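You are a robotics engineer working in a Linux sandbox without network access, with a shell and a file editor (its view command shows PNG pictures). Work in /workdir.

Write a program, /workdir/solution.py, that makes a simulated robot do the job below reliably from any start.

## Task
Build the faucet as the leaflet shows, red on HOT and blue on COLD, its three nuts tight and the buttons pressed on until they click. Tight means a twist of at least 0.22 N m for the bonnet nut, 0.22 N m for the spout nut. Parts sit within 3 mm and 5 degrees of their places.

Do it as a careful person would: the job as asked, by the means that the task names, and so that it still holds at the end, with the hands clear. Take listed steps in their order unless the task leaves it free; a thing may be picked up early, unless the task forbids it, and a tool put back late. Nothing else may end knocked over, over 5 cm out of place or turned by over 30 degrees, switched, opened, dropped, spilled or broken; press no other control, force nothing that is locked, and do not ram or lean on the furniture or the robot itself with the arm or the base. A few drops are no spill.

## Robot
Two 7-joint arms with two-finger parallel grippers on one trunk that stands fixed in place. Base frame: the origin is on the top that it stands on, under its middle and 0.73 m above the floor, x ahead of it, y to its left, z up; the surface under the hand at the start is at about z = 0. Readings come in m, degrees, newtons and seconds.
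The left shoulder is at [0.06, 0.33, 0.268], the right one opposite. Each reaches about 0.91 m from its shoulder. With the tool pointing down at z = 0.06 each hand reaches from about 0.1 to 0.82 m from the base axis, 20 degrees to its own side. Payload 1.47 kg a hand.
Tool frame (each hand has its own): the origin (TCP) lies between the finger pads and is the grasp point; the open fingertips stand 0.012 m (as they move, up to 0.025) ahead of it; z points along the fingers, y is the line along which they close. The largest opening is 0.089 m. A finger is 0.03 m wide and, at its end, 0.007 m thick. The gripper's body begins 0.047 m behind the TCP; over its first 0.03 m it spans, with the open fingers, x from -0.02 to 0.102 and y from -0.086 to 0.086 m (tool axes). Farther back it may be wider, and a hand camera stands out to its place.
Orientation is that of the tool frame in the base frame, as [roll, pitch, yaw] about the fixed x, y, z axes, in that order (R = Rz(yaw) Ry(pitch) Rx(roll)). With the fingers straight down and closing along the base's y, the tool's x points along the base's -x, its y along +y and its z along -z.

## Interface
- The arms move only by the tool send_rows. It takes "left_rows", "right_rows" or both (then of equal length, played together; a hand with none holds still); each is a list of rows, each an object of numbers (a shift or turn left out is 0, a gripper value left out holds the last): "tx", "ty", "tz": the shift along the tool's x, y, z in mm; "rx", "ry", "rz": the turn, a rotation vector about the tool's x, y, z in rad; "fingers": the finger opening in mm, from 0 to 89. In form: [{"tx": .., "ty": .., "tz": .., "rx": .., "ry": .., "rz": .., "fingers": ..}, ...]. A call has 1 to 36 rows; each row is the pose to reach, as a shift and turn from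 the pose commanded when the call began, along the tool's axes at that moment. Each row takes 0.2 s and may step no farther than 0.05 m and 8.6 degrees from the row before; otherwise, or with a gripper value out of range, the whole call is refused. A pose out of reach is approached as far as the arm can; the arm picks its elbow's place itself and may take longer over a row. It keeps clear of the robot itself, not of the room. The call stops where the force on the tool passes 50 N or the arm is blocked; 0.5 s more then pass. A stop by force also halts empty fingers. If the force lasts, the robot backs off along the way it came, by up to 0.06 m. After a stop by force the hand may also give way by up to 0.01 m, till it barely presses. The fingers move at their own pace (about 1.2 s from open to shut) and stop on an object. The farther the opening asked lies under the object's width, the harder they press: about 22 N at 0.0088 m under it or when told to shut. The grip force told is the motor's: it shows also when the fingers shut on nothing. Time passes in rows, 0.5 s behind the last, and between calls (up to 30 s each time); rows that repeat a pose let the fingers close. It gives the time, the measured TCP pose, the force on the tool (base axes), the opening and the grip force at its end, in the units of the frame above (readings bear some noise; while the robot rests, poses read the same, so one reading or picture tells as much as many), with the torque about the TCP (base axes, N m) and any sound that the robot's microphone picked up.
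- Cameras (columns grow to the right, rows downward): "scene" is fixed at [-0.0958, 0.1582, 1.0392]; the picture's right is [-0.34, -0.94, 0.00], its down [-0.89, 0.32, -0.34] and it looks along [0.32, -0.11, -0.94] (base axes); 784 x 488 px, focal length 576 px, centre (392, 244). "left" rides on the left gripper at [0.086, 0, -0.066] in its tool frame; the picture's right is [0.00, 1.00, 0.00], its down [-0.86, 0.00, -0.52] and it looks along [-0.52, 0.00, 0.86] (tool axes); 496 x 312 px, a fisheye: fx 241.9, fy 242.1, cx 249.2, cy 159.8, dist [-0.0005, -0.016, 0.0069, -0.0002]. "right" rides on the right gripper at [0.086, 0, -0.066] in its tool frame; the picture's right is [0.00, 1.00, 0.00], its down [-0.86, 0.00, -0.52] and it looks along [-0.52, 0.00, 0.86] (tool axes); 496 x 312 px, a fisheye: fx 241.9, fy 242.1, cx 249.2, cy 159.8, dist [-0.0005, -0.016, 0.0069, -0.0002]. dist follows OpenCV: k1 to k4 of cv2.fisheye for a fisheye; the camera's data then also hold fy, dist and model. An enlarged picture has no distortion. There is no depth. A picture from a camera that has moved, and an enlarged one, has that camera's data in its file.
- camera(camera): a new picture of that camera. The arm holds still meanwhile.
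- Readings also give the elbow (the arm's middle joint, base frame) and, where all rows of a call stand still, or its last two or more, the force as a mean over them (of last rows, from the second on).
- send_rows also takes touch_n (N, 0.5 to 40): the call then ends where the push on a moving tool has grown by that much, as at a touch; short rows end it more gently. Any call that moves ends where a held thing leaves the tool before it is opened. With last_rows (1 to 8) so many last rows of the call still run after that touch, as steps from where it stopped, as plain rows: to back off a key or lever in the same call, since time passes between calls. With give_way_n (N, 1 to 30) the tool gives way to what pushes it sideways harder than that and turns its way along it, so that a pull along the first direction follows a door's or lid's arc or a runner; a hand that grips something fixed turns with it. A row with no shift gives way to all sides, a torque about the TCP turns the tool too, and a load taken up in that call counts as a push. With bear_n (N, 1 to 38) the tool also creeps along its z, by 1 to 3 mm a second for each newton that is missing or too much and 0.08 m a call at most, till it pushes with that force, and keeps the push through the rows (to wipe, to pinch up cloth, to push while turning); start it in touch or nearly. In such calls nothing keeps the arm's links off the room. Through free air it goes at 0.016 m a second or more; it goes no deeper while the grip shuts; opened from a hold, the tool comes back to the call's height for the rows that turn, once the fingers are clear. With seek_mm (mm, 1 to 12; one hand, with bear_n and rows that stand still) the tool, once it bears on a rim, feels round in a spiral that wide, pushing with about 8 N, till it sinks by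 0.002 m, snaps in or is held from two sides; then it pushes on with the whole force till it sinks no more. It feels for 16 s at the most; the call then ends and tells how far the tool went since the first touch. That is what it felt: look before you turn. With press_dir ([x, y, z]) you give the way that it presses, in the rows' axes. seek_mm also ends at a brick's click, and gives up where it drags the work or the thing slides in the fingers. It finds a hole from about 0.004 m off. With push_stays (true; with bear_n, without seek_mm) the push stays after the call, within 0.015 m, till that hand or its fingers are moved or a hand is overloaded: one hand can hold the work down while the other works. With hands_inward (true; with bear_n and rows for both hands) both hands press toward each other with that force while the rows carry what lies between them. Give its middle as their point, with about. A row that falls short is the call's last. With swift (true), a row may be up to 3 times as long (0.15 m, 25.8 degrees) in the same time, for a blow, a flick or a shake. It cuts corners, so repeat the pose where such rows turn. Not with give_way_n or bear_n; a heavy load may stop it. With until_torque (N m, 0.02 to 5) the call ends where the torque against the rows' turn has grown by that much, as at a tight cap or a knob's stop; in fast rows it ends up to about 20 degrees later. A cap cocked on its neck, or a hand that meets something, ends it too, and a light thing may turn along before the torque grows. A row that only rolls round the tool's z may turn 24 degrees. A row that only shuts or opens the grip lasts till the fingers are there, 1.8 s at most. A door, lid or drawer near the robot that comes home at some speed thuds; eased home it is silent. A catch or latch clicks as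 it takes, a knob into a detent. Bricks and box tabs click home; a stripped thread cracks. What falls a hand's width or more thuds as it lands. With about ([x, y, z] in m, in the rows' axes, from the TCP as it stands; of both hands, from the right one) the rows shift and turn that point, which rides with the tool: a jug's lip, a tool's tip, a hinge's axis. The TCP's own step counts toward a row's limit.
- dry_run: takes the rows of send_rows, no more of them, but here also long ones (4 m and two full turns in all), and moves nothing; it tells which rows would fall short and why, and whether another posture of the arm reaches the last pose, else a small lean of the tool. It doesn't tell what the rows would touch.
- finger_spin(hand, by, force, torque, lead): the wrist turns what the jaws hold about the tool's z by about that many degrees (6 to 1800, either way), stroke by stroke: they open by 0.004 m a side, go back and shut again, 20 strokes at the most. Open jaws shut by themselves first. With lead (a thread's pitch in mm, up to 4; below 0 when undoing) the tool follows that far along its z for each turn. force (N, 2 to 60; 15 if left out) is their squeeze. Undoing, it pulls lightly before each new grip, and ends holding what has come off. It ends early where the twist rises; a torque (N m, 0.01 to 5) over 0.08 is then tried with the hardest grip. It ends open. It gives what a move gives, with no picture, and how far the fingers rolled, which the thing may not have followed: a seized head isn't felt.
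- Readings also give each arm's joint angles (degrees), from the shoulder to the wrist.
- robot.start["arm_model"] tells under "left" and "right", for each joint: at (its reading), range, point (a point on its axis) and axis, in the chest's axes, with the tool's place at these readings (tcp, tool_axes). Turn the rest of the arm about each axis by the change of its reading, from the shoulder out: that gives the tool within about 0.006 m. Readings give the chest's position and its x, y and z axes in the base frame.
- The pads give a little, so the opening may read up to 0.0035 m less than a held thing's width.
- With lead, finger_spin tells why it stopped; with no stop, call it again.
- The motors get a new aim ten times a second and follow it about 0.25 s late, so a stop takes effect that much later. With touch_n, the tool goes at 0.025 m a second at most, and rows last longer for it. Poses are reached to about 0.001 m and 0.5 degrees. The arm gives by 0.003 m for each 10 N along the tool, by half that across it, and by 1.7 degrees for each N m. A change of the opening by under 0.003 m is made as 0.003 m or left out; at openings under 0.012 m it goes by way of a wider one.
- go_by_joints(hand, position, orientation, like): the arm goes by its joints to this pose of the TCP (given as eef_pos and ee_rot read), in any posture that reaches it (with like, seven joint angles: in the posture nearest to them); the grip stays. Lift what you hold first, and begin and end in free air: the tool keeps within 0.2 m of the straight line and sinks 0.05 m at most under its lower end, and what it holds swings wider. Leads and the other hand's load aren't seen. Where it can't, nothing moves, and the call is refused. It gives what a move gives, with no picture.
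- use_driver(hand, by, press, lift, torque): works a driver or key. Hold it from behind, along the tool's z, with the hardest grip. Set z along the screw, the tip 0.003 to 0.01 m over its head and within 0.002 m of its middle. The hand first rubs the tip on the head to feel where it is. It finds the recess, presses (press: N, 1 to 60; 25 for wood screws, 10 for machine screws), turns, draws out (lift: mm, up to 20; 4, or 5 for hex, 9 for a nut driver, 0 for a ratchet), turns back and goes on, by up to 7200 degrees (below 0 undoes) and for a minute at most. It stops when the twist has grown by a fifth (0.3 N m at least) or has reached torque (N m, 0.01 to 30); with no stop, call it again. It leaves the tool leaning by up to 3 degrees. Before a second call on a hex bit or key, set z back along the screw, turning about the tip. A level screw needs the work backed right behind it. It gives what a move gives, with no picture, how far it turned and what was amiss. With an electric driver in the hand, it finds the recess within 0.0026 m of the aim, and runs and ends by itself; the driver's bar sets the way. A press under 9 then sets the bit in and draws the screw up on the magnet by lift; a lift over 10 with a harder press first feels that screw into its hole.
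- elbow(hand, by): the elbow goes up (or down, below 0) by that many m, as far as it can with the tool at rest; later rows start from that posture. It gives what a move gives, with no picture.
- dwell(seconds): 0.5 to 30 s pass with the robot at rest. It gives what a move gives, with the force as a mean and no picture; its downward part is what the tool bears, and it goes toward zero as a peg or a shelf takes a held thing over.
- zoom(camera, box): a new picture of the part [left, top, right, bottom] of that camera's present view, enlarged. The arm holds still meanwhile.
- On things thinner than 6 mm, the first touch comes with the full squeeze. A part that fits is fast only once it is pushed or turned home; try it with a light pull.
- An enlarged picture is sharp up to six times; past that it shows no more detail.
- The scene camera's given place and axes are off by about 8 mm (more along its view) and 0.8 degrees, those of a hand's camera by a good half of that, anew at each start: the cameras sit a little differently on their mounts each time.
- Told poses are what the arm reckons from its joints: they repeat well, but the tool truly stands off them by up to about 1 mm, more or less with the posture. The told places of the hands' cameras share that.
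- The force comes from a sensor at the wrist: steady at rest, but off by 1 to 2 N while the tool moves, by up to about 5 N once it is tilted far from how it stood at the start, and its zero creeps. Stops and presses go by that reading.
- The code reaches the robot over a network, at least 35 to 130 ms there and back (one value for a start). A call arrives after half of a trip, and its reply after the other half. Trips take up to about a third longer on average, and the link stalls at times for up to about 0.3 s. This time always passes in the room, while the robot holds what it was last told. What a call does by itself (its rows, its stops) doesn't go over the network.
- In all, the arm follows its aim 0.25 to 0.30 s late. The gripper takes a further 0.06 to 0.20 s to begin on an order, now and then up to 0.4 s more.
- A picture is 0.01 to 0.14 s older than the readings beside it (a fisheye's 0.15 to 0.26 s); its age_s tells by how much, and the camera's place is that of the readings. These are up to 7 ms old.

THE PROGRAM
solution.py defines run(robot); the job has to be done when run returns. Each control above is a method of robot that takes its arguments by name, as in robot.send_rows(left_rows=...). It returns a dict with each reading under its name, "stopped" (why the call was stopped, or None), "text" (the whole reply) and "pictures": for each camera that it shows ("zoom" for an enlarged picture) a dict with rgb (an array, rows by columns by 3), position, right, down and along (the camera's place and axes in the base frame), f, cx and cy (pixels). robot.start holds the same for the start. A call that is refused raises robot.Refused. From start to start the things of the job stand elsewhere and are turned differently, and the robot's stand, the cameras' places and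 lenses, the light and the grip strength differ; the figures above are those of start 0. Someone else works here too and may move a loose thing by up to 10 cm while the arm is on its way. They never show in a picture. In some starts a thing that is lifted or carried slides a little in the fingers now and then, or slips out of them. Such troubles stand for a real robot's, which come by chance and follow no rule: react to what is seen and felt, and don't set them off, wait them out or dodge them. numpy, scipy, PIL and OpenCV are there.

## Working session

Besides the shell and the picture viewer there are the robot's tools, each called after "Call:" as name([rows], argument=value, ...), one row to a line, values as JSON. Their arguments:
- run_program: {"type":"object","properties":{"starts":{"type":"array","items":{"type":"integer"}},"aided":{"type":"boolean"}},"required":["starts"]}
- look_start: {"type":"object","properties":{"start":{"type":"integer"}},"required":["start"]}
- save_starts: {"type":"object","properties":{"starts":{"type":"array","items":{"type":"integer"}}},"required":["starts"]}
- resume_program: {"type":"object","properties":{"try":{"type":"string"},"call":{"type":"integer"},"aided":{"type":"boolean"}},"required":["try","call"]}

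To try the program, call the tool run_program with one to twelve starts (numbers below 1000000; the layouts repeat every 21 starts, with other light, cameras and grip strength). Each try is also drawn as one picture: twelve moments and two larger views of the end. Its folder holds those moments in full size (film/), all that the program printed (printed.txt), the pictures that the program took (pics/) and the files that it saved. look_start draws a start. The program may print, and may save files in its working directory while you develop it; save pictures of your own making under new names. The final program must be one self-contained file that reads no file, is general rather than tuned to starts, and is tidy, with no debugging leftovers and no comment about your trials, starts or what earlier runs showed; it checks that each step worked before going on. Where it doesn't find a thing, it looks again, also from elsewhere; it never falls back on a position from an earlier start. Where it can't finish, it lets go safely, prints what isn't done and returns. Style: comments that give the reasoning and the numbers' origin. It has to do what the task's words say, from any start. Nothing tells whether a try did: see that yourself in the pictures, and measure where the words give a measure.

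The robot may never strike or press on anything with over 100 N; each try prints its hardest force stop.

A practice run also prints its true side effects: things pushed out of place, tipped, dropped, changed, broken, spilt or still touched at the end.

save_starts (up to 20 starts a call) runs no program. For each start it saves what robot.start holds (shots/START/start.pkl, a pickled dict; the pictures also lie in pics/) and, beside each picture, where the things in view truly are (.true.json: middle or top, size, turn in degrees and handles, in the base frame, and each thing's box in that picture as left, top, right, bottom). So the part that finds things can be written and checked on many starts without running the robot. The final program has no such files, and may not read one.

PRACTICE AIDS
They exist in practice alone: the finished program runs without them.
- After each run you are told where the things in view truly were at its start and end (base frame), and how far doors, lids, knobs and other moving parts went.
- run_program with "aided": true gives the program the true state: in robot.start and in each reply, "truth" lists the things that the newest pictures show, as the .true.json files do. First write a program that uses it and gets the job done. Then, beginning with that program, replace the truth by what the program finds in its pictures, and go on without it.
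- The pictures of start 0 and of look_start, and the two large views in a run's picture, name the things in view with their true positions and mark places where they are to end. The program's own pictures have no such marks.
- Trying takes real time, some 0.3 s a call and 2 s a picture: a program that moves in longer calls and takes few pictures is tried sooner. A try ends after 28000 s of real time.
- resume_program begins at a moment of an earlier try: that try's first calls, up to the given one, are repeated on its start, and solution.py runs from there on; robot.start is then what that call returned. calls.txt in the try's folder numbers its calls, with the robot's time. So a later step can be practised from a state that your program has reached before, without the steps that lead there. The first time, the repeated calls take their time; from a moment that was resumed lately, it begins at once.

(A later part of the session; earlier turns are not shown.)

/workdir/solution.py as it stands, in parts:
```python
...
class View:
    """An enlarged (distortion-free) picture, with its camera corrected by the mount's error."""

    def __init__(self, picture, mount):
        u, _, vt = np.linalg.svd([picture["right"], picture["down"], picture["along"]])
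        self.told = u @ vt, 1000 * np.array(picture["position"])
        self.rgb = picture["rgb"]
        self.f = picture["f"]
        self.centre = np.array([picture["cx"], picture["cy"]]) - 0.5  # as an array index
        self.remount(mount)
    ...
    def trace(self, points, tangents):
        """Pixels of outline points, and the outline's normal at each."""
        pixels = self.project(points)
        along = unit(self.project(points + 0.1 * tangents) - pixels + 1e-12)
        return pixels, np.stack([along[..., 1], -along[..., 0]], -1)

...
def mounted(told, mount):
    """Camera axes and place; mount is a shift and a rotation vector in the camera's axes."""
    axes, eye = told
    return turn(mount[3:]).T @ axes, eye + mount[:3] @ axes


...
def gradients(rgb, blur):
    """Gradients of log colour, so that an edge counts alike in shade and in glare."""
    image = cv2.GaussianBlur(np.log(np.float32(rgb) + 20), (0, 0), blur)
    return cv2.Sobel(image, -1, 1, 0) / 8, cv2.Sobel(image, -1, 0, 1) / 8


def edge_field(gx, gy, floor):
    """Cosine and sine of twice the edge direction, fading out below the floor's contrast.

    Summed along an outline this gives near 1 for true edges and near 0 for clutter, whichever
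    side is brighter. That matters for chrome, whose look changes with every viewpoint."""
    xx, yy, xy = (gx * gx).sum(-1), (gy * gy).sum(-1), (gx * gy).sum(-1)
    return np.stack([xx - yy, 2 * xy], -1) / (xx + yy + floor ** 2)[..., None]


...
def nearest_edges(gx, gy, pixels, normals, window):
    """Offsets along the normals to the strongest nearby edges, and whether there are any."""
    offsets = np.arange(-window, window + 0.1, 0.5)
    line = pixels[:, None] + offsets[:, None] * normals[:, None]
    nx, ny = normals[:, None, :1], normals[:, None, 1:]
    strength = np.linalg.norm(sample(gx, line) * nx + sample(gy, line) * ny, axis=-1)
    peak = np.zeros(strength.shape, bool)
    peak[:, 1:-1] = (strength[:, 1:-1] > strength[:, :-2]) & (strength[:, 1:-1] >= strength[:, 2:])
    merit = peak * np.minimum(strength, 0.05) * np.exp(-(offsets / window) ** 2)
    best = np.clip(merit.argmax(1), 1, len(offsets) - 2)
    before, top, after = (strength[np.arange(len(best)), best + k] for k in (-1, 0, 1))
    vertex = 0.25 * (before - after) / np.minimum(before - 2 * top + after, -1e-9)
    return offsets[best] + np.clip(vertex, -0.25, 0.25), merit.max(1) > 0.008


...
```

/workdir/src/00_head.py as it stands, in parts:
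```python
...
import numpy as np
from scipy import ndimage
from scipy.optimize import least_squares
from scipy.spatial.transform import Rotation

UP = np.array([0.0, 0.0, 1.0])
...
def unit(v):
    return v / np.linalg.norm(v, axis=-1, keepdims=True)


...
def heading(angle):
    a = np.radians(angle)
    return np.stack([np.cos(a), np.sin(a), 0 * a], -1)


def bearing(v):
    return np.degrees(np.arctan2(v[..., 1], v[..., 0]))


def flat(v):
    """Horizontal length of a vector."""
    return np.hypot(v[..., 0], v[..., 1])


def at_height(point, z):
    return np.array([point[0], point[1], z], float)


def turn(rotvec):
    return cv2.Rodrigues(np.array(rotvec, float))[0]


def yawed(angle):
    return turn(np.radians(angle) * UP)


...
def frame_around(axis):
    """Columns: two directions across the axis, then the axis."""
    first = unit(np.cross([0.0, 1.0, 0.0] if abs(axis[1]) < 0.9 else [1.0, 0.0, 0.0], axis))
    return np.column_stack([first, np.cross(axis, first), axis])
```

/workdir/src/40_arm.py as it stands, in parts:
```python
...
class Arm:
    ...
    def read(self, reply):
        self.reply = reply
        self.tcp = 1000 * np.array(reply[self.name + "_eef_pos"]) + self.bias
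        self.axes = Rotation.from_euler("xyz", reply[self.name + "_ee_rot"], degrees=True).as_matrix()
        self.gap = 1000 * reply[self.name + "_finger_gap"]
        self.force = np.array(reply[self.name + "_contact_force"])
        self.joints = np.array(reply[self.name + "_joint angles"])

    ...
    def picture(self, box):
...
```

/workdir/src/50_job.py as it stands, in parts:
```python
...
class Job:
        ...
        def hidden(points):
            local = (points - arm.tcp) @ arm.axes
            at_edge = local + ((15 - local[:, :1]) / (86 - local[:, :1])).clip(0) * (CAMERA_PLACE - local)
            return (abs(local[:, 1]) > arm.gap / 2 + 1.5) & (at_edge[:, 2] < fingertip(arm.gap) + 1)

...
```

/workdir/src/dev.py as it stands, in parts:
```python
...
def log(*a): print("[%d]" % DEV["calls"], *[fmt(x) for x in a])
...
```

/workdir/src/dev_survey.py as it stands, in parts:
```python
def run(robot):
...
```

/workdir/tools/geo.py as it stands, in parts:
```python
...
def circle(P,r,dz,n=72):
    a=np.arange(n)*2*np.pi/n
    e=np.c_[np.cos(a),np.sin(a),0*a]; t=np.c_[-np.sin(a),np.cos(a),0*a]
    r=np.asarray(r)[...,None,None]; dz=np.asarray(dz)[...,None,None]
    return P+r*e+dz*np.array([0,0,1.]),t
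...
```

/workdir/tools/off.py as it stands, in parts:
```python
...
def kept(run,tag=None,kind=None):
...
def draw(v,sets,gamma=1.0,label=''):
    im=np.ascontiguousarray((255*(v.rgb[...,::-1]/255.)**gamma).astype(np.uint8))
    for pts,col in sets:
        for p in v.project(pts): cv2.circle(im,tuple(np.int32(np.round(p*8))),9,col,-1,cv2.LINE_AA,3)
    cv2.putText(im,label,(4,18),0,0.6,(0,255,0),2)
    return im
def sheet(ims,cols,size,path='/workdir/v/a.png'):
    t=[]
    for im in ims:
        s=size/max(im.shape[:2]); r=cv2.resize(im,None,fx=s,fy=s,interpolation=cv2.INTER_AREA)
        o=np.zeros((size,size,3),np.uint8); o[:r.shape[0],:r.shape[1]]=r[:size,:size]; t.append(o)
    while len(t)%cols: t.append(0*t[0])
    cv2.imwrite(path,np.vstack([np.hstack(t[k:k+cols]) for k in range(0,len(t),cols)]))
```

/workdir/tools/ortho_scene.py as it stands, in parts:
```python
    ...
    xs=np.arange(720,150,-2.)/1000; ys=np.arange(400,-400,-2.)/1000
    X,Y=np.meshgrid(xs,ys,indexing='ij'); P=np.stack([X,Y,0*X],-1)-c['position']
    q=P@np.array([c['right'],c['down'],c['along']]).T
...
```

```bash
cd /workdir && cat > tools/t4.py <<'EOF'
exec(open('/workdir/tools/off.py').read())
ims=[]
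for r in ('01[3-9]','02[0-2]'):
  for n,k,v,rest in kept(r):
    if k in('handle','spout','button','spout nut','plate') : print(n,k,len(rest),v.eye,end=' | ')
seen=set()
for r in ('021','020','013','022'):
  for tag in ('look','after','hand'):
    for n,k,v,rest in kept(r,tag):
        if k in('handle','spout','button','plate','cartridge') and (k,tag) not in seen:
            seen.add((k,tag)); ims.append(draw(v,[],label=n+' '+k+' '+tag))
sheet(ims,4,380)
EOF
python3 tools/t4.py; cat src/dev_x.py; ls runs/022_start0 runs/021_start0; tail -20 runs/022_start0/printed.txt | cut -c1-250
```

```text
018:173 spout 1 [558.17 350.47 172.28] | 018:178 spout 4 [557.97 350.47 138.09] | 019:178 spout 1 [558.97 350.36 173.49] | 019:184 spout 4 [557.47 349.48 119.08] | 019:187 spout 4 [558.37 349.87 139.08] | 019:190 spout 4 [557.87 349.96 168.98] | 019:193 spout 4 [558.58 348.88 259.49] | 021:174 spout 1 [487.17 363.66 199.68] | 021:179 spout 4 [488.97 363.67 164.49] | 021:181 spout 4 [371.58 -49.75 275.27] | 021:184 spout 4 [372.07 -49.75 205.68] | 021:187 spout 4 [371.67 -49.75 255.78] | 021:221 spout nut 1 [ 537.8  -261.6   165.99] | 021:227 spout nut 4 [273.65 -28.49 254.79] | 021:234 spout nut 4 [441.99 -16.22 267.68] | 021:237 handle 1 [443.6  222.21 160.1 ] | 021:243 handle 4 [422.26 113.9  265.78] | 021:248 handle 4 [422.27 113.59 271.69] | 021:252 handle 1 [466.29 269.4  155.78] | 021:258 handle 4 [ 297.67 -213.03  262.68] | 021:263 handle 4 [ 298.97 -212.23  269.08] | 

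def run(robot):
    robot, job = resumed(robot, "/workdir/runs/021_start0/state_263.pkl")
    for side in ("hot", "cold"):
        p = job.part("button", side); arm = job.pick(p); job.lower(arm, p, side, 151, 138, need=1, touch=4); job.release(arm, p, side)
        place = job.post(arm, side)
        pose = Pose(at_height(place, 170 + fingertip(0)), arm.pose.yaw, 0)
        arm.line(pose, fingers=0, rest=5)
        s = arm.line(pose.moved(-20 * UP), 1, touch_n=3); log("touch", arm.tcp[2] - fingertip(0), arm.gap, arm.force, sounds(arm.reply))
        if side == "hot":
            pose = arm.pose
            for d in np.arange(1, 12, 1.0):
                s = arm.send([pose.moved(-d * UP)] * 3); log(d, arm.tcp[2] - fingertip(0), arm.force, sounds(arm.reply), list(arm.reply.keys() - robot.start.keys()))
                if arm.force[2] > 36: break
        else:
            s = arm.send([arm.pose] * 10, bear_n=35); log(s, arm.tcp[2] - fingertip(0), arm.force, sounds(arm.reply))
        arm.line(arm.pose.moved(40 * UP), fingers=30, rest=3)
        view = arm.zoom(at_height(place, 148), 25); log(fit_outline(view, BUTTON, at_height(place, 144), reach=4, sigma=(.4, .4, 4)))
        log_truth(robot, p)
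    job.park(job.left); job.park(job.right)
    robot.camera(camera="scene")
    save_state(job, "buttons")
runs/021_start0:
calls.txt
film
film.png
kept.pkl
pics
printed.txt
solution.py
state_187.pkl
state_218.pkl
state_234.pkl
state_263.pkl

runs/022_start0:
calls.txt
film
film.png
pics
printed.txt
solution.py
[272] plan hot button right ([ 389. -373.   28.] 45.00 0) cost 12.21 room 77.99 False
[273] plan hot button right ([ 389. -373.   28.] 300.00 0) cost 12.21 room 96.00 False
[274] plan hot button right ([ 389. -373.   28.] 60.00 0) cost 12.66 room 76.00 False
[275] plan hot button right ([ 389. -373.   28.] 285.00 0) cost 12.66 room 96.00 False
[276] plan hot button right ([ 389. -373.   28.] 75.00 0) cost 13.11 room 68.99 False
[277] plan hot button right ([ 389. -373.   28.] 270.00 0) cost 13.11 room 96.00 False
Traceback (most recent call last):
  File "solution.py", line 860, in run
    p = job.part("button", side); arm = job.pick(p); job.lower(arm, p, side, 151, 138, need=1, touch=4); job.release(arm, p, side)
                                        ~~~~~~~~^^^
  File "solution.py", line 714, in pick
    arm, pose = self.plan_grasp(part)
                ~~~~~~~~~~~~~~~^^^^^^
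  File "solution.py", line 701, in plan_grasp
    raise Trouble("no hand can get at it")
<run_path>.Trouble: no hand can get at it
```

View /workdir/v/a.png

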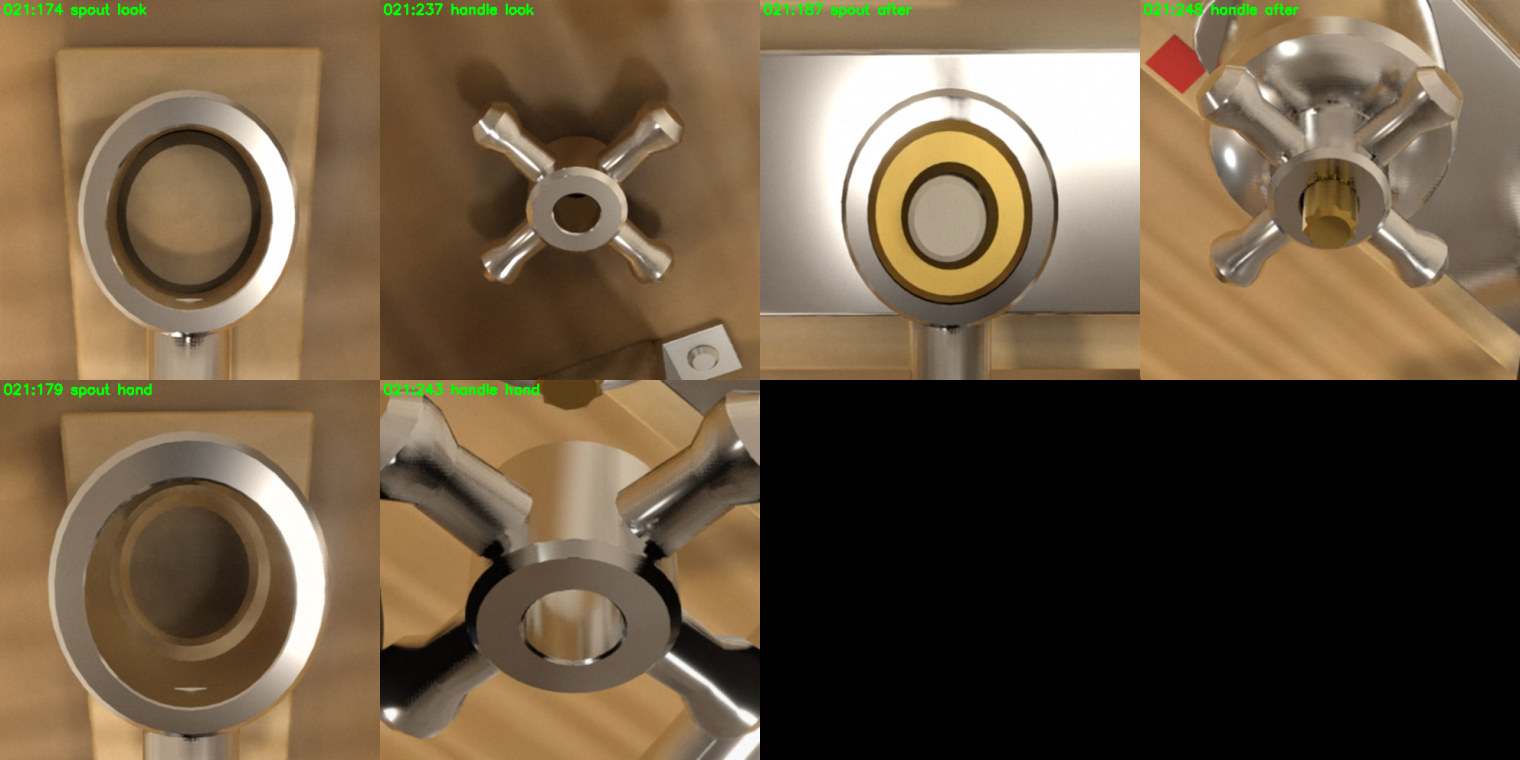

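```bash
cd /workdir && mkdir -p old && cp -r src old/src1 && cat > src/10_vision.py <<'EOF'


# ---------------------------------------------------------------- pictures and outline fits

class View:
    """An enlarged (distortion-free) picture, with its camera corrected by the mount's error."""

    def __init__(self, picture, mount):
        u, _, vt = np.linalg.svd([picture["right"], picture["down"], picture["along"]])
        self.told = u @ vt, 1000 * np.array(picture["position"])
        self.rgb = picture["rgb"]
        self.f = picture["f"]
        self.centre = np.array([picture["cx"], picture["cy"]]) - 0.5  # as an array index
        self.fields = {}
        self.remount(mount)

    def remount(self, mount):
        self.axes, self.eye = mounted(self.told, mount)

    def project(self, points):
        q = (points - self.eye) @ self.axes.T
        return q[..., :2] / np.maximum(q[..., 2:], 1.0) * self.f + self.centre

    def ray(self, pixel):
        return unit(np.append((pixel - self.centre) / self.f, 1.0) @ self.axes)

    def px_per_mm(self, point):
        return self.f / max((point - self.eye) @ self.axes[2], 1.0)

    def inside(self, pixels, border=2):
        size = np.array(self.rgb.shape[1::-1])
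        return np.all((pixels >= border) & (pixels < size - 1 - border), axis=-1)

    def trace(self, points, tangents):
        """Pixels of outline points, and the outline's normal at each."""
        pixels = self.project(points)
        along = unit(self.project(points + 0.1 * tangents) - pixels + 1e-12)
        return pixels, np.stack([along[..., 1], -along[..., 0]], -1)

    def colours(self, points):
        pixels = self.project(points)
        return sample(self.rgb, pixels)[self.inside(pixels)].astype(float)

    def coarse_edges(self, point, cell):
        """The edge field in cells of about that many mm at the point, and its scale."""
        scale = min(1.0, 2.0 ** (round(-2 * np.log2(cell * self.px_per_mm(point))) / 2))
        if scale not in self.fields:
            small = cv2.resize(self.rgb, None, fx=scale, fy=scale, interpolation=cv2.INTER_AREA)
            self.fields[scale] = edge_field(*gradients(small, 0.8), 0.04)
        return self.fields[scale], scale


def mounted(told, mount):
    """Camera axes and place; mount is a shift and a rotation vector in the camera's axes."""
    axes, eye = told
    return turn(mount[3:]).T @ axes, eye + mount[:3] @ axes


def sample(image, pixels):
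    grid = np.float32(pixels).reshape(-1, pixels.shape[-2], 2)
    values = cv2.remap(image, grid, None, cv2.INTER_LINEAR, borderMode=cv2.BORDER_REPLICATE)
    return values.reshape(pixels.shape[:-1] + image.shape[2:])


def gradients(rgb, blur):
    """Gradients of log colour, so that an edge counts alike in shade and in glare."""
    image = cv2.GaussianBlur(np.log(np.float32(rgb) + 20), (0, 0), blur)
    return cv2.Sobel(image, -1, 1, 0) / 8, cv2.Sobel(image, -1, 0, 1) / 8


def edge_field(gx, gy, floor):
    """Cosine and sine of twice the edge direction, fading out below the floor's contrast.

    Summed along an outline this gives near 1 for true edges and near 0 for clutter, whichever
    side is brighter. That matters for chrome, whose look changes with every viewpoint."""
    xx, yy, xy = (gx * gx).sum(-1), (gy * gy).sum(-1), (gx * gy).sum(-1)
    return np.stack([xx - yy, 2 * xy], -1) / (xx + yy + floor ** 2)[..., None]


def doubled(normals):
    x, y = normals[..., 0], normals[..., 1]
    return np.stack([x * x - y * y, 2 * x * y], -1)


class Shape:
    """A turned piece: its half section as (radius, height over the foot), and the corners of
    that section that show as sharp rims."""

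    GRID = 10  # cells per mm of the section's raster
    SIGHT = np.r_[np.arange(0.5, 4, 0.3), np.arange(4, 70, 1.0)]  # steps along a line of sight

    def __init__(self, section, rims=()):
        section = np.array(section, float)
        self.radius, self.height = section.max(0)
        self.bottom = section[:, 1].min()
        cells = np.int32((section - [0, self.bottom]) * self.GRID)
        self.solid = np.zeros(cells.max(0)[::-1] + 1, np.uint8)
        cv2.fillPoly(self.solid, [cells], 1)
        self.rims, self.tangents = np.zeros((2, 0, 3))
        for radius, z in section[list(rims)]:
            angles = np.linspace(0, 360, int(np.clip(5 * radius, 32, 80)), endpoint=False)
            self.rims = np.vstack([self.rims, radius * heading(angles) + z * UP])
            self.tangents = np.vstack([self.tangents, heading(angles + 90)])
        stretches = list(zip(section, np.roll(section, -1, 0)))
        # The section runs over the top outward, so a falling upright stretch is an outer wall.
        self.walls = [(a[0], b[1], a[1]) for a, b in stretches if a[0] == b[0] and a[1] - b[1] > 3.5]
        around = heading(np.arange(0, 360, 20.0))
        self.skin = np.vstack([radius * around + z * UP for a, b in stretches
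                               if np.hypot(*(b - a)) > 2.5 for radius, z in [(a + b) / 2] if radius])

    def silhouettes(self, eye):
        """Points along the outer walls where the line of sight grazes them."""
        lines = [np.zeros((0, 3))]
        for radius, low, high in self.walls:
            if flat(eye) > 1.5 * radius:
                heights = np.linspace(low + 1, high - 1, int(np.clip((high - low) * 0.8, 3, 50)))
                for side in (-1, 1):
                    angle = bearing(eye) + side * np.degrees(np.arccos(radius / flat(eye)))
                    lines.append((radius + 0.01) * heading(angle) + heights[:, None] * UP)
        return np.vstack(lines)

    def shows(self, points, eye):
        """Which points the piece itself does not hide from the eye."""
        sight = points[:, None] + self.SIGHT[:, None] * unit(eye - points)[:, None]
        cells = [(sight[..., 2] - self.bottom) * self.GRID, flat(sight) * self.GRID + 1.5]
        return ~ndimage.map_coordinates(self.solid, cells, order=0).any(1)


class Model:
    """A rigid thing: turned pieces, each as (shape, foot, axis), and straight edges (from, to)."""

    def __init__(self, *pieces, edges=()):
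        self.pieces = [(shape, np.array(foot, float), frame_around(unit(np.array(axis, float))))
                       for shape, foot, axis in pieces]
        self.edges = []
        for a, b in np.array(edges, float).reshape(-1, 2, 3):
            points = np.linspace(a, b, int(np.linalg.norm(b - a) / 2.5))
            self.edges.append((points, 0 * points + unit(b - a)))

    @classmethod
    def turned(cls, section, rims):
        return cls((Shape(section, rims), (0, 0, 0), UP))

    def in_sight(self, foot, frame, eye):
        for shape, place, axes in self.pieces:
            place, axes = foot + frame @ place, frame @ axes
            yield shape, place, axes, (eye - place) @ axes

    def outline(self, foot, frame, eye):
        """Points and tangents of the edges that show from the eye."""
        lines = [(foot + points @ frame.T, tangents @ frame.T) for points, tangents in self.edges]
        for shape, place, axes, own_eye in self.in_sight(foot, frame, eye):
            walls = shape.silhouettes(own_eye)
            points, tangents = np.vstack([shape.rims, walls]), np.vstack([shape.tangents, 0 * walls + UP])
            seen = shape.shows(points, own_eye)
            lines.append((place + points[seen] @ axes.T, tangents[seen] @ axes.T))
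        return [np.vstack(column) for column in zip(*lines)]

    def surface(self, foot, frame, eye):
        """Points on the faces that show from the eye."""
        return np.vstack([place + shape.skin[shape.shows(shape.skin, own_eye)] @ axes.T
                          for shape, place, axes, own_eye in self.in_sight(foot, frame, eye)])


# foot is a model's origin, and the columns of frame are its axes. A score near 1 means that the
# picture has an edge all along the outline; chance gives less than 0.3.
Fit = namedtuple("Fit", "score foot frame")
LEVEL = np.eye(3)
ON_ITS_PLANE = np.diag([20.0, 20.0, 0.3])


def best_shift(view, points, tangents, reach, cell):
    """The shift in pixels, up to reach mm, that lays an outline best on the edges, and its score."""
    middle = points.mean(0)
    field, scale = view.coarse_edges(middle, cell)
    pixels, normals = view.trace(points, tangents)
    span = int(min(reach * view.px_per_mm(middle) * scale, 300)) + 1
    near = view.inside(pixels, -span / scale)
    if not near.any():
        return np.zeros(2), 0.0
    cells = np.round((pixels[near] + 0.5) * scale - 0.5).astype(int)
    corner, size = cells.min(0), np.ptp(cells, axis=0) + 1
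    kernel = np.zeros((size[1], size[0], 2), np.float32)
    np.add.at(kernel, tuple((cells - corner).T[::-1]), doubled(normals[near]))
    patch = cv2.warpAffine(field, np.column_stack([np.eye(2), span - corner]), (size + 2 * span).tolist())
    _, total, _, place = cv2.minMaxLoc(cv2.matchTemplate(patch, kernel, cv2.TM_CCORR))
    return (np.array(place) - span) / scale, total / len(points)


def shift_onto(view, points, tangents, reach, cell, slack=ON_ITS_PLANE, start=0.0):
    """best_shift as a move in space: of all moves that look the same, the one the slack favours."""
    middle = points.mean(0)
    shift, score = best_shift(view, points, tangents, reach, cell)
    ray, stiffness = view.ray(view.project(middle) + shift), np.linalg.inv(slack)
    along, offset = ray @ stiffness, (view.eye - middle + start) @ stiffness
    return view.eye - middle - ray * (offset @ along) / (along @ along), score


def nearest_edges(gx, gy, pixels, normals, window):
    """Offsets along the normals to the strongest nearby edges, and whether there are any."""
    offsets = np.arange(-window, window + 0.1, 0.5)
    line = pixels[:, None] + offsets[:, None] * normals[:, None]
    nx, ny = normals[:, None, :1], normals[:, None, 1:]
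    strength = np.linalg.norm(sample(gx, line) * nx + sample(gy, line) * ny, axis=-1)
    peak = np.zeros(strength.shape, bool)
    peak[:, 1:-1] = (strength[:, 1:-1] > strength[:, :-2]) & (strength[:, 1:-1] >= strength[:, 2:])
    merit = peak * np.minimum(strength, 0.05) * np.exp(-(offsets / window) ** 2)
    best = np.clip(merit.argmax(1), 1, len(offsets) - 2)
    before, top, after = (strength[np.arange(len(best)), best + k] for k in (-1, 0, 1))
    vertex = 0.25 * (before - after) / np.minimum(before - 2 * top + after, -1e-9)
    return offsets[best] + np.clip(vertex, -0.25, 0.25), merit.max(1) > 0.008


def fit_outline(view, model, foot, frame=LEVEL, reach=8.0, slack=ON_ITS_PLANE, turns=(), hidden=None):
    """Fits a model to a picture, starting within reach of the given foot.

    The rows of slack are how far the foot may be off in three directions; turns are the axes about
    which the thing may be turned; hidden tells which points something else covers."""
    def visible():
        points, tangents = model.outline(foot, frame, view.eye)
        keep = ~hidden(points) if hidden else np.ones(len(points), bool)
        return points[keep], tangents[keep]

    expected, stiffness = foot, np.linalg.inv(slack)
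    for span in (reach, min(reach, 2.0)):
        points, tangents = visible()
        if len(points) < 10:
            return Fit(0.0, foot, frame)
        foot = foot + shift_onto(view, points, tangents, span, 0.4, slack, foot - expected)[0]
    gx, gy = gradients(view.rgb, 1.1)
    scale = view.px_per_mm(foot)
    # Edge errors hang together along a rim, so each point counts as good to only 1.5 px.
    prior = 1.5 * block_diag(stiffness.T, np.eye(len(turns)) / 20)
    for window in (0.7, 0.55, 0.4, 0.3, 0.25):
        points, tangents = visible()
        if len(points) < 10:
            return Fit(0.0, foot, frame)
        pixels, normals = view.trace(points, tangents)
        window = np.clip(round(window * scale), 2, 20)
        offsets, found = nearest_edges(gx, gy, pixels, normals, window)
        found &= view.inside(pixels)
        middle = points.mean(0)
        motions = list(np.eye(3)) + [np.radians(np.cross(axis, points - middle)) for axis in turns]
        jacobian = np.column_stack([((view.project(points + 0.1 * m) - pixels) * normals).sum(1) * 10
                                    for m in motions])
        pull = prior.T @ prior @ np.r_[expected - foot, np.zeros(len(turns))]
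        step = np.zeros(len(prior))
        for _ in range(4):
            weight = found / (1 + ((offsets - jacobian @ step) / (0.35 * window)) ** 2)
            step = np.linalg.solve(jacobian.T * weight @ jacobian + prior.T @ prior,
                                   jacobian.T @ (weight * offsets) + pull)
        tip = turn(np.radians(step[3:] @ np.reshape(turns, (-1, 3))))
        foot, frame = middle + tip @ (foot - middle) + step[:3], tip @ frame
    agreement = (sample(edge_field(gx, gy, 0.015), pixels) * doubled(normals)).sum(1)
    return Fit(float(np.mean(agreement * view.inside(pixels))), foot, frame)


def scan(views, model, stances, spots, reach, cell=0.8):
    """Tries a model in each stance (a frame and the foot's place over the spot) around each spot.

    Gives the best match for each spot and view, best first."""
    matches = []
    for view in views:
        for spot in spots[view.inside(view.project(spots), -reach * view.px_per_mm(spots[0]) / 2)]:
            tries = []
            for frame, offset in stances:
                move, score = shift_onto(view, *model.outline(spot + offset, frame, view.eye), reach, cell)
                tries.append(Fit(score, spot + offset + move, frame))
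            matches.append((max(tries, key=lambda fit: fit.score), view))
    return sorted(matches, key=lambda match: -match[0].score)


def distinct(matches, apart, count):
    """The first matches that lie apart from one another."""
    kept = []
    for match in matches:
        if len(kept) < count and all(flat(match[0].foot - other[0].foot) > apart for other in kept):
            kept.append(match)
    return kept
EOF
python3 - <<'EOF'
import re
s=open('/workdir/src/00_head.py').read()
s=s.replace("from scipy import ndimage\n","from scipy import ndimage\nfrom scipy.linalg import block_diag\n")
open('/workdir/src/00_head.py','w').write(s)
EOF
cat > src/20_kit.py <<'EOF'


# ---------------------------------------------------------------- the kit

# All sections were measured by fitting circles to enlarged pictures from several sides. The posts'
# heights count from their tops.
SIDE_POST = Shape([(10.25, -20), (10.25, -1.45), (11.55, 0), (13.75, 0), (15, -1.4), (15, -20)], (1, 2, 3, 4))
CENTRE_POST = Shape([(6.72, -20), (6.72, -1.65), (8.2, 0), (12.5, 0), (14.05, -1.8), (14.05, -20)], (1, 2, 3, 4))
POST_SPACING = 102.0
POST_TOP = {"hot": 109.2, "centre": 125.0, "cold": 109.2}
POST = {name: Model((CENTRE_POST if name == "centre" else SIDE_POST, (0, 0, 0), UP)) for name in POST_TOP}
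BODY = Model((CENTRE_POST, (0, 0, 0), UP),
             *[(SIDE_POST, (0, y, POST_TOP["hot"] - POST_TOP["centre"]), UP) for y in (-POST_SPACING, POST_SPACING)])

PLATE_HOLE = Shape([(14.6, 10), (14.6, 13.2), (15.4, 14), (26, 14), (26, 12)], (1, 2))
PLATE_END_HOLE = Shape([(15.5, 10), (15.5, 13.2), (16.3, 14), (26, 14), (26, 12)], (1, 2))
PLATE = Model((PLATE_HOLE, (0, 0, 0), UP), *[(PLATE_END_HOLE, (x, 0, 0), UP) for x in (-POST_SPACING, POST_SPACING)],
              edges=[((-115, y, 13), (115, y, 13)) for y in (-27, 27)]
              + [((x, -14, 13), (x, 14, 13)) for x in (-129, 129)])

SPOUT_HUB = Shape([(14.5, 0), (14.5, 30.2), (15.2, 31), (18.6, 31), (19.4, 29.8), (19.4, 0)], (1, 2, 3, 4, 5))
SPOUT_RISE = 0.385  # of its tube, which points at a spot 16 mm up the hub's axis
SPOUT = Model((SPOUT_HUB, (0, 0, 0), UP),
              (Shape([(0, 150), (9, 150), (9, 28), (0, 28)]), (0, 0, 16), (1, 0, SPOUT_RISE)))

HANDLE_HUB = Shape([(4.6, 0), (4.6, 15.4), (4.9, 16), (9.3, 16), (10.5, 14.4), (10.5, 0)], (2, 3, 4))
HANDLE_ARM = Shape([(0, 28), (3.3, 28), (4.8, 26.5), (4.8, 22.5), (3.6, 20), (3.6, 12), (0, 12)], (1,))
HANDLE = Model((HANDLE_HUB, (0, 0, 0), UP), *[(HANDLE_ARM, (0, 0, 9), heading(a)) for a in (0.0, 90.0, 180.0, 270.0)])

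DIVERTER = Model.turned([(0, 34), (5.2, 34), (6.2, 32.9), (6.2, 0), (0, 0)], (1, 2))
SEAL = Model.turned([(4.4, 0), (4.4, 13.4), (4.8, 14), (8.7, 14), (9.5, 12.8), (9.5, 0)], (2, 3, 4, 5))
RING = Model.turned([(14.35, 0), (14.35, 7.2), (15.1, 8), (19.3, 8), (20, 7.2), (20, 0)], range(6))
CARTRIDGE = Model.turned([(0, 64), (3.3, 64), (4, 62.5), (4, 31), (6.6, 31), (7.5, 30), (7.5, 25.5),
                          (12.3, 25.5), (13, 24.7), (13, 22), (9.7, 22), (9.7, 0), (0, 0)], (1, 4, 5, 7, 8, 9))
BONNET_NUT = Model.turned([(15, 0), (15, 13), (8.1, 13), (8.1, 17), (18.4, 17), (19, 16), (19, 0)], (2, 3, 5, 6))
SHROUD = Model.turned([(5.2, 48), (5.2, 50), (14, 48.6), (22.3, 45.8), (24, 43), (24, 0), (22, 0)], (1, 3, 5))
SPOUT_NUT = Model.turned([(0, 22), (10, 21.5), (16.9, 20.3), (18.3, 18.4), (18.3, 0), (0, 0)], (2, 3, 4))
BUTTON = Model.turned([(0, 12), (7, 12), (8.5, 9.8), (8.5, 0), (0, 0)], (1, 2, 3))
EOF
cat > tools/off.py <<'EOF'
"""offline harness: exec the sources, load kept views"""
import glob,pickle,sys,time
src="".join(open(f).read() for f in sorted(glob.glob('/workdir/src/[0-8]*.py')) if f[13] in (sys.argv[0] and globals().get('ONLY','012345678')))+open('/workdir/src/dev.py').read()
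exec(compile(src,'solution','exec'))
def kept(run,tag=None,kind=None):
    out=[]
    for path in sorted(glob.glob('/workdir/runs/%s*/kept.pkl'%run)):
        f=open(path,'rb')
        while True:
            try: c,t,k,d,rest=pickle.load(f)
            except EOFError: break
            if (tag and t!=tag) or (kind and k!=kind): continue
            v=View.__new__(View); v.__dict__.update(d); v.fields={}; v.rgb=np.ascontiguousarray(cv2.imdecode(d['rgb'],1)[...,::-1])
            n=path.split('/')[-2]
            out.append((n[:3]+'s'+n[9:]+':%d'%c,k,v,rest))
    return out
def draw(v,sets,gamma=1.0,label=''):
    im=np.ascontiguousarray((255*(v.rgb[...,::-1]/255.)**gamma).astype(np.uint8))
    for pts,col in sets:
        for p in v.project(pts):
            if abs(p).max()<5000: cv2.circle(im,tuple(np.int32(np.round(p*8))),9,col,-1,cv2.LINE_AA,3)
    cv2.putText(im,label,(4,18),0,0.6,(0,255,0),2)
    return im
def ol(v,model,fit,col=(0,255,0)): return model.outline(fit.foot,fit.frame,v.eye)[0],col
def sheet(ims,cols,size,path='/workdir/v/a.png'):
    t=[]
    for im in ims:
        s=size/max(im.shape[:2]); r=cv2.resize(im,None,fx=s,fy=s,interpolation=cv2.INTER_AREA if s<1 else cv2.INTER_CUBIC)
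        o=np.zeros((size,size,3),np.uint8); o[:r.shape[0],:r.shape[1]]=r[:size,:size]; t.append(o)
    while len(t)%cols: t.append(0*t[0])
    cv2.imwrite(path,np.vstack([np.hstack(t[k:k+cols]) for k in range(0,len(t),cols)]))
SURVEYS=['023_start%d'%k for k in (0,1,2,4)]+['024_start%d'%k for k in (3,5,7,9,11,13,15,17)]
def survey_of(run):
    K=[x for x in kept(run,'survey') if x[0].split(':')[0]==run[:3]+'s'+run[9:]]
    return K,pickle.load(open('/workdir/runs/%s/truth.pkl'%run,'rb'))
EOF
cat > tools/t4.py <<'EOF'
ONLY='0123'
exec(open('/workdir/tools/off.py').read())
ims=[]
for tag in ('look','after'):
  for n,k,v,rest in kept('021',tag,'handle'):
    foot=rest[0] if tag=='look' else at_height(rest[0],127)
    t=time.time()
    m=scan([v],HANDLE,[(yawed(a),0) for a in range(0,90,6)],np.array([foot]),6,0.5)[0][0]
    f=fit_outline(v,HANDLE,m.foot,m.frame,2,turns=[UP]); print(n,m.score,f.score,f.foot,bearing(f.frame[:,0]),time.time()-t)
    ims.append(draw(v,[ol(v,HANDLE,f)],label=n))
sheet(ims,2,496)
EOF
python3 tools/t4.py
```

```text
021s0:237 0.5959814882126099 0.6843123759829222 [406.71 140.7   -0.42] 19.53623707662941 0.07374072074890137
021s0:252 0.6199222845010484 0.7149532740766003 [382.25 272.02  -0.38] 42.94509151408843 0.0705573558807373
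021s0:248 0.46938397807459675 0.6271558872165985 [359.22  50.96 126.29] -0.12617620852874212 0.06629753112792969
021s0:263 0.4058928951140373 0.5583841908791713 [ 358.09 -152.5   126.68] -0.03499645175517787 0.06894111633300781
```

View /workdir/v/a.png

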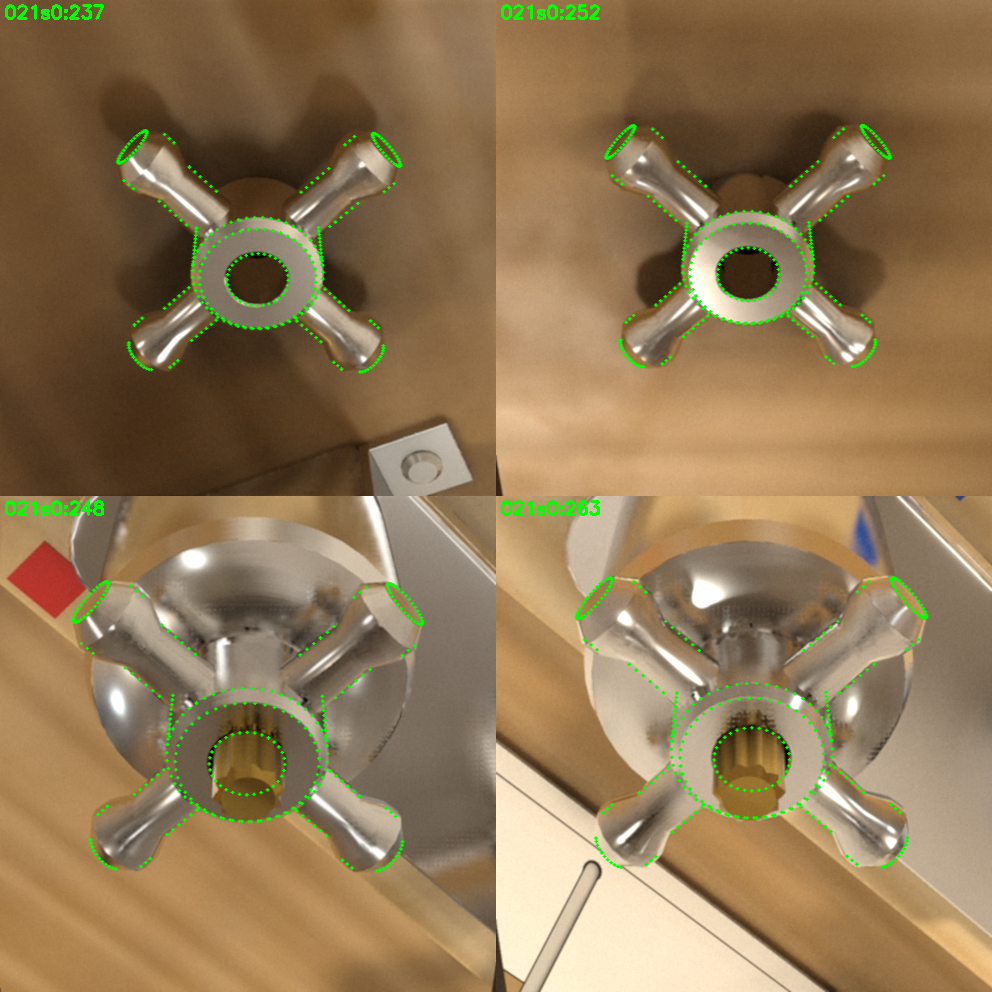

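```bash
cd /workdir && cat > tools/t5.py <<'EOF'
ONLY='0123'
exec(open('/workdir/tools/off.py').read())
M={'valve seal':(SEAL,0),'hot cartridge':(CARTRIDGE,5),'cold cartridge':(CARTRIDGE,5),'valve shroud':(SHROUD,0),'cross handle':(HANDLE,0),'spray diverter':(DIVERTER,5),'bearing ring':(RING,0),'bonnet nut':(BONNET_NUT,0),'hot button':(BUTTON,0),'cold button':(BUTTON,0)}
import collections
R=collections.defaultdict(list)
for run in SURVEYS:
    K,T=survey_of(run); V=[k[2] for k in K]
    for t in T:
        if t['name'] not in M: continue
        m,z=M[t['name']]; p=at_height(np.array(t['centre'])*1000,z)
        st=[(yawed(t['yaw']),0)]
        for f,v in scan(V,m,st,np.array([p]),12):
            if not v.inside(v.project(p),25): continue
            g=fit_outline(v,m,f.foot,f.frame,1.5)
            c=v.colours(m.surface(g.foot,g.frame,v.eye)); ring=v.colours(at_height(g.foot,0)+45*heading(np.arange(0,360,10.)))
            R[t['name']].append((run,tuple(p),f.score,g.score,flat(g.foot-p),np.median(c,0),np.median(ring,0),np.median(v.rgb.reshape(-1,3),0)))
pickle.dump(R,open('/tmp/R.pkl','wb'))
q=lambda a:np.percentile(a,[0,10,50,90,100])
for k,L in R.items():
    best={}
    for r in L:
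        if (r[0],r[1]) not in best or r[2]>best[r[0],r[1]][2]: best[r[0],r[1]]=r
    B=list(best.values()); c=np.array([r[5] for r in B]); w=np.array([r[7] for r in B])
    print(k,len(B),len(L),'scan',q([r[2] for r in B]),'fit',q([r[3] for r in B]),'err',q([r[4] for r in B]))
    print('   g/r',q(c[:,1]/c[:,0]),'b/r',q(c[:,2]/c[:,0]),'lum/table',q(c.max(1)/w.max(1)))
w=np.array([r[6] for L in R.values() for r in L]); print('wood g/r',q(w[:,1]/w[:,0]),'b/r',q(w[:,2]/w[:,0]),q(w[:,0]))
EOF
time python3 tools/t5.py
```

```text
valve seal 23 53 scan [0.89 0.9  0.91 0.93 0.94] fit [0.87 0.9  0.91 0.93 0.93] err [0.97 2.03 4.38 6.73 9.4 ]
   g/r [0.85 0.87 0.92 0.94 0.96] b/r [0.69 0.72 0.8  0.87 0.9 ] lum/table [0.23 0.25 0.31 0.35 0.39]
hot cartridge 12 31 scan [0.68 0.74 0.79 0.84 0.85] fit [0.7  0.75 0.8  0.87 0.88] err [ 0.46  1.    3.79  7.58 11.38]
   g/r [0.36 0.36 0.42 0.48 0.51] b/r [0.28 0.28 0.35 0.42 0.43] lum/table [0.76 0.78 0.86 0.95 0.96]
valve shroud 24 63 scan [0.6  0.67 0.72 0.8  0.83] fit [0.64 0.75 0.79 0.85 0.9 ] err [1.09 1.5  3.61 5.64 6.89]
   g/r [0.78 0.79 0.83 0.87 0.89] b/r [0.55 0.59 0.68 0.74 0.79] lum/table [0.73 0.79 0.85 0.94 0.97]
cross handle 24 133 scan [0.56 0.58 0.62 0.67 0.7 ] fit [0.54 0.57 0.64 0.69 0.7 ] err [ 0.35  0.76  3.36  9.53 12.75]
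   g/r [0.79 0.8  0.85 0.9  0.92] b/r [0.57 0.6  0.7  0.74 0.83] lum/table [0.52 0.7  0.8  0.88 0.92]
cold cartridge 12 24 scan [0.68 0.71 0.74 0.76 0.77] fit [0.7  0.72 0.74 0.76 0.8 ] err [0.95 1.15 5.48 8.61 9.21]
   g/r [0.83 0.9  0.99 1.13 1.16] b/r [1.06 1.12 1.23 1.42 1.52] lum/table [0.33 0.43 0.46 0.56 0.61]
spray diverter 12 29 scan [0.7  0.72 0.81 0.89 0.93] fit [0.66 0.7  0.77 0.87 0.94] err [ 0.27  0.59  4.36  8.19 11.39]
   g/r [0.89 0.9  0.93 0.98 0.99] b/r [0.73 0.77 0.82 0.89 0.89] lum/table [1.11 1.21 1.27 1.32 1.49]
bearing ring 12 43 scan [0.94 0.95 0.97 0.98 0.98] fit [0.97 0.97 0.99 0.99 0.99] err [0.86 1.71 4.89 7.19 7.27]
   g/r [0.92 0.92 0.97 1.   1.01] b/r [0.77 0.81 0.87 0.96 0.97] lum/table [1.34 1.34 1.49 1.61 1.61]
bonnet nut 24 75 scan [0.86 0.87 0.9  0.93 0.95] fit [0.87 0.9  0.93 0.96 0.97] err [ 1.07  1.36  4.68  8.11 10.89]
   g/r [0.79 0.79 0.81 0.86 0.98] b/r [0.34 0.37 0.41 0.46 0.52] lum/table [0.9  1.09 1.3  1.52 1.71]
hot button 12 47 scan [0.9  0.9  0.92 0.93 0.97] fit [0.91 0.91 0.94 0.95 0.98] err [0.98 1.33 3.36 5.88 7.38]
   g/r [0.28 0.34 0.42 0.56 0.58] b/r [0.18 0.22 0.33 0.41 0.47] lum/table [1.02 1.03 1.09 1.15 1.17]
cold button 12 64 scan [0.9  0.93 0.94 0.96 0.96] fit [0.93 0.94 0.96 0.97 0.98] err [1.58 2.17 4.06 6.48 8.65]
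   g/r [0.91 0.93 1.04 1.12 1.32] b/r [1.15 1.19 1.43 1.68 2.01] lum/table [0.56 0.58 0.65 0.86 0.97]
wood g/r [0.68 0.74 0.78 0.81 0.91] b/r [0.4  0.46 0.52 0.59 0.76] [ 88.5  123.5  154.   188.45 223.5 ]
real	0m18.170s
user	0m17.704s
sys	0m0.664s
```

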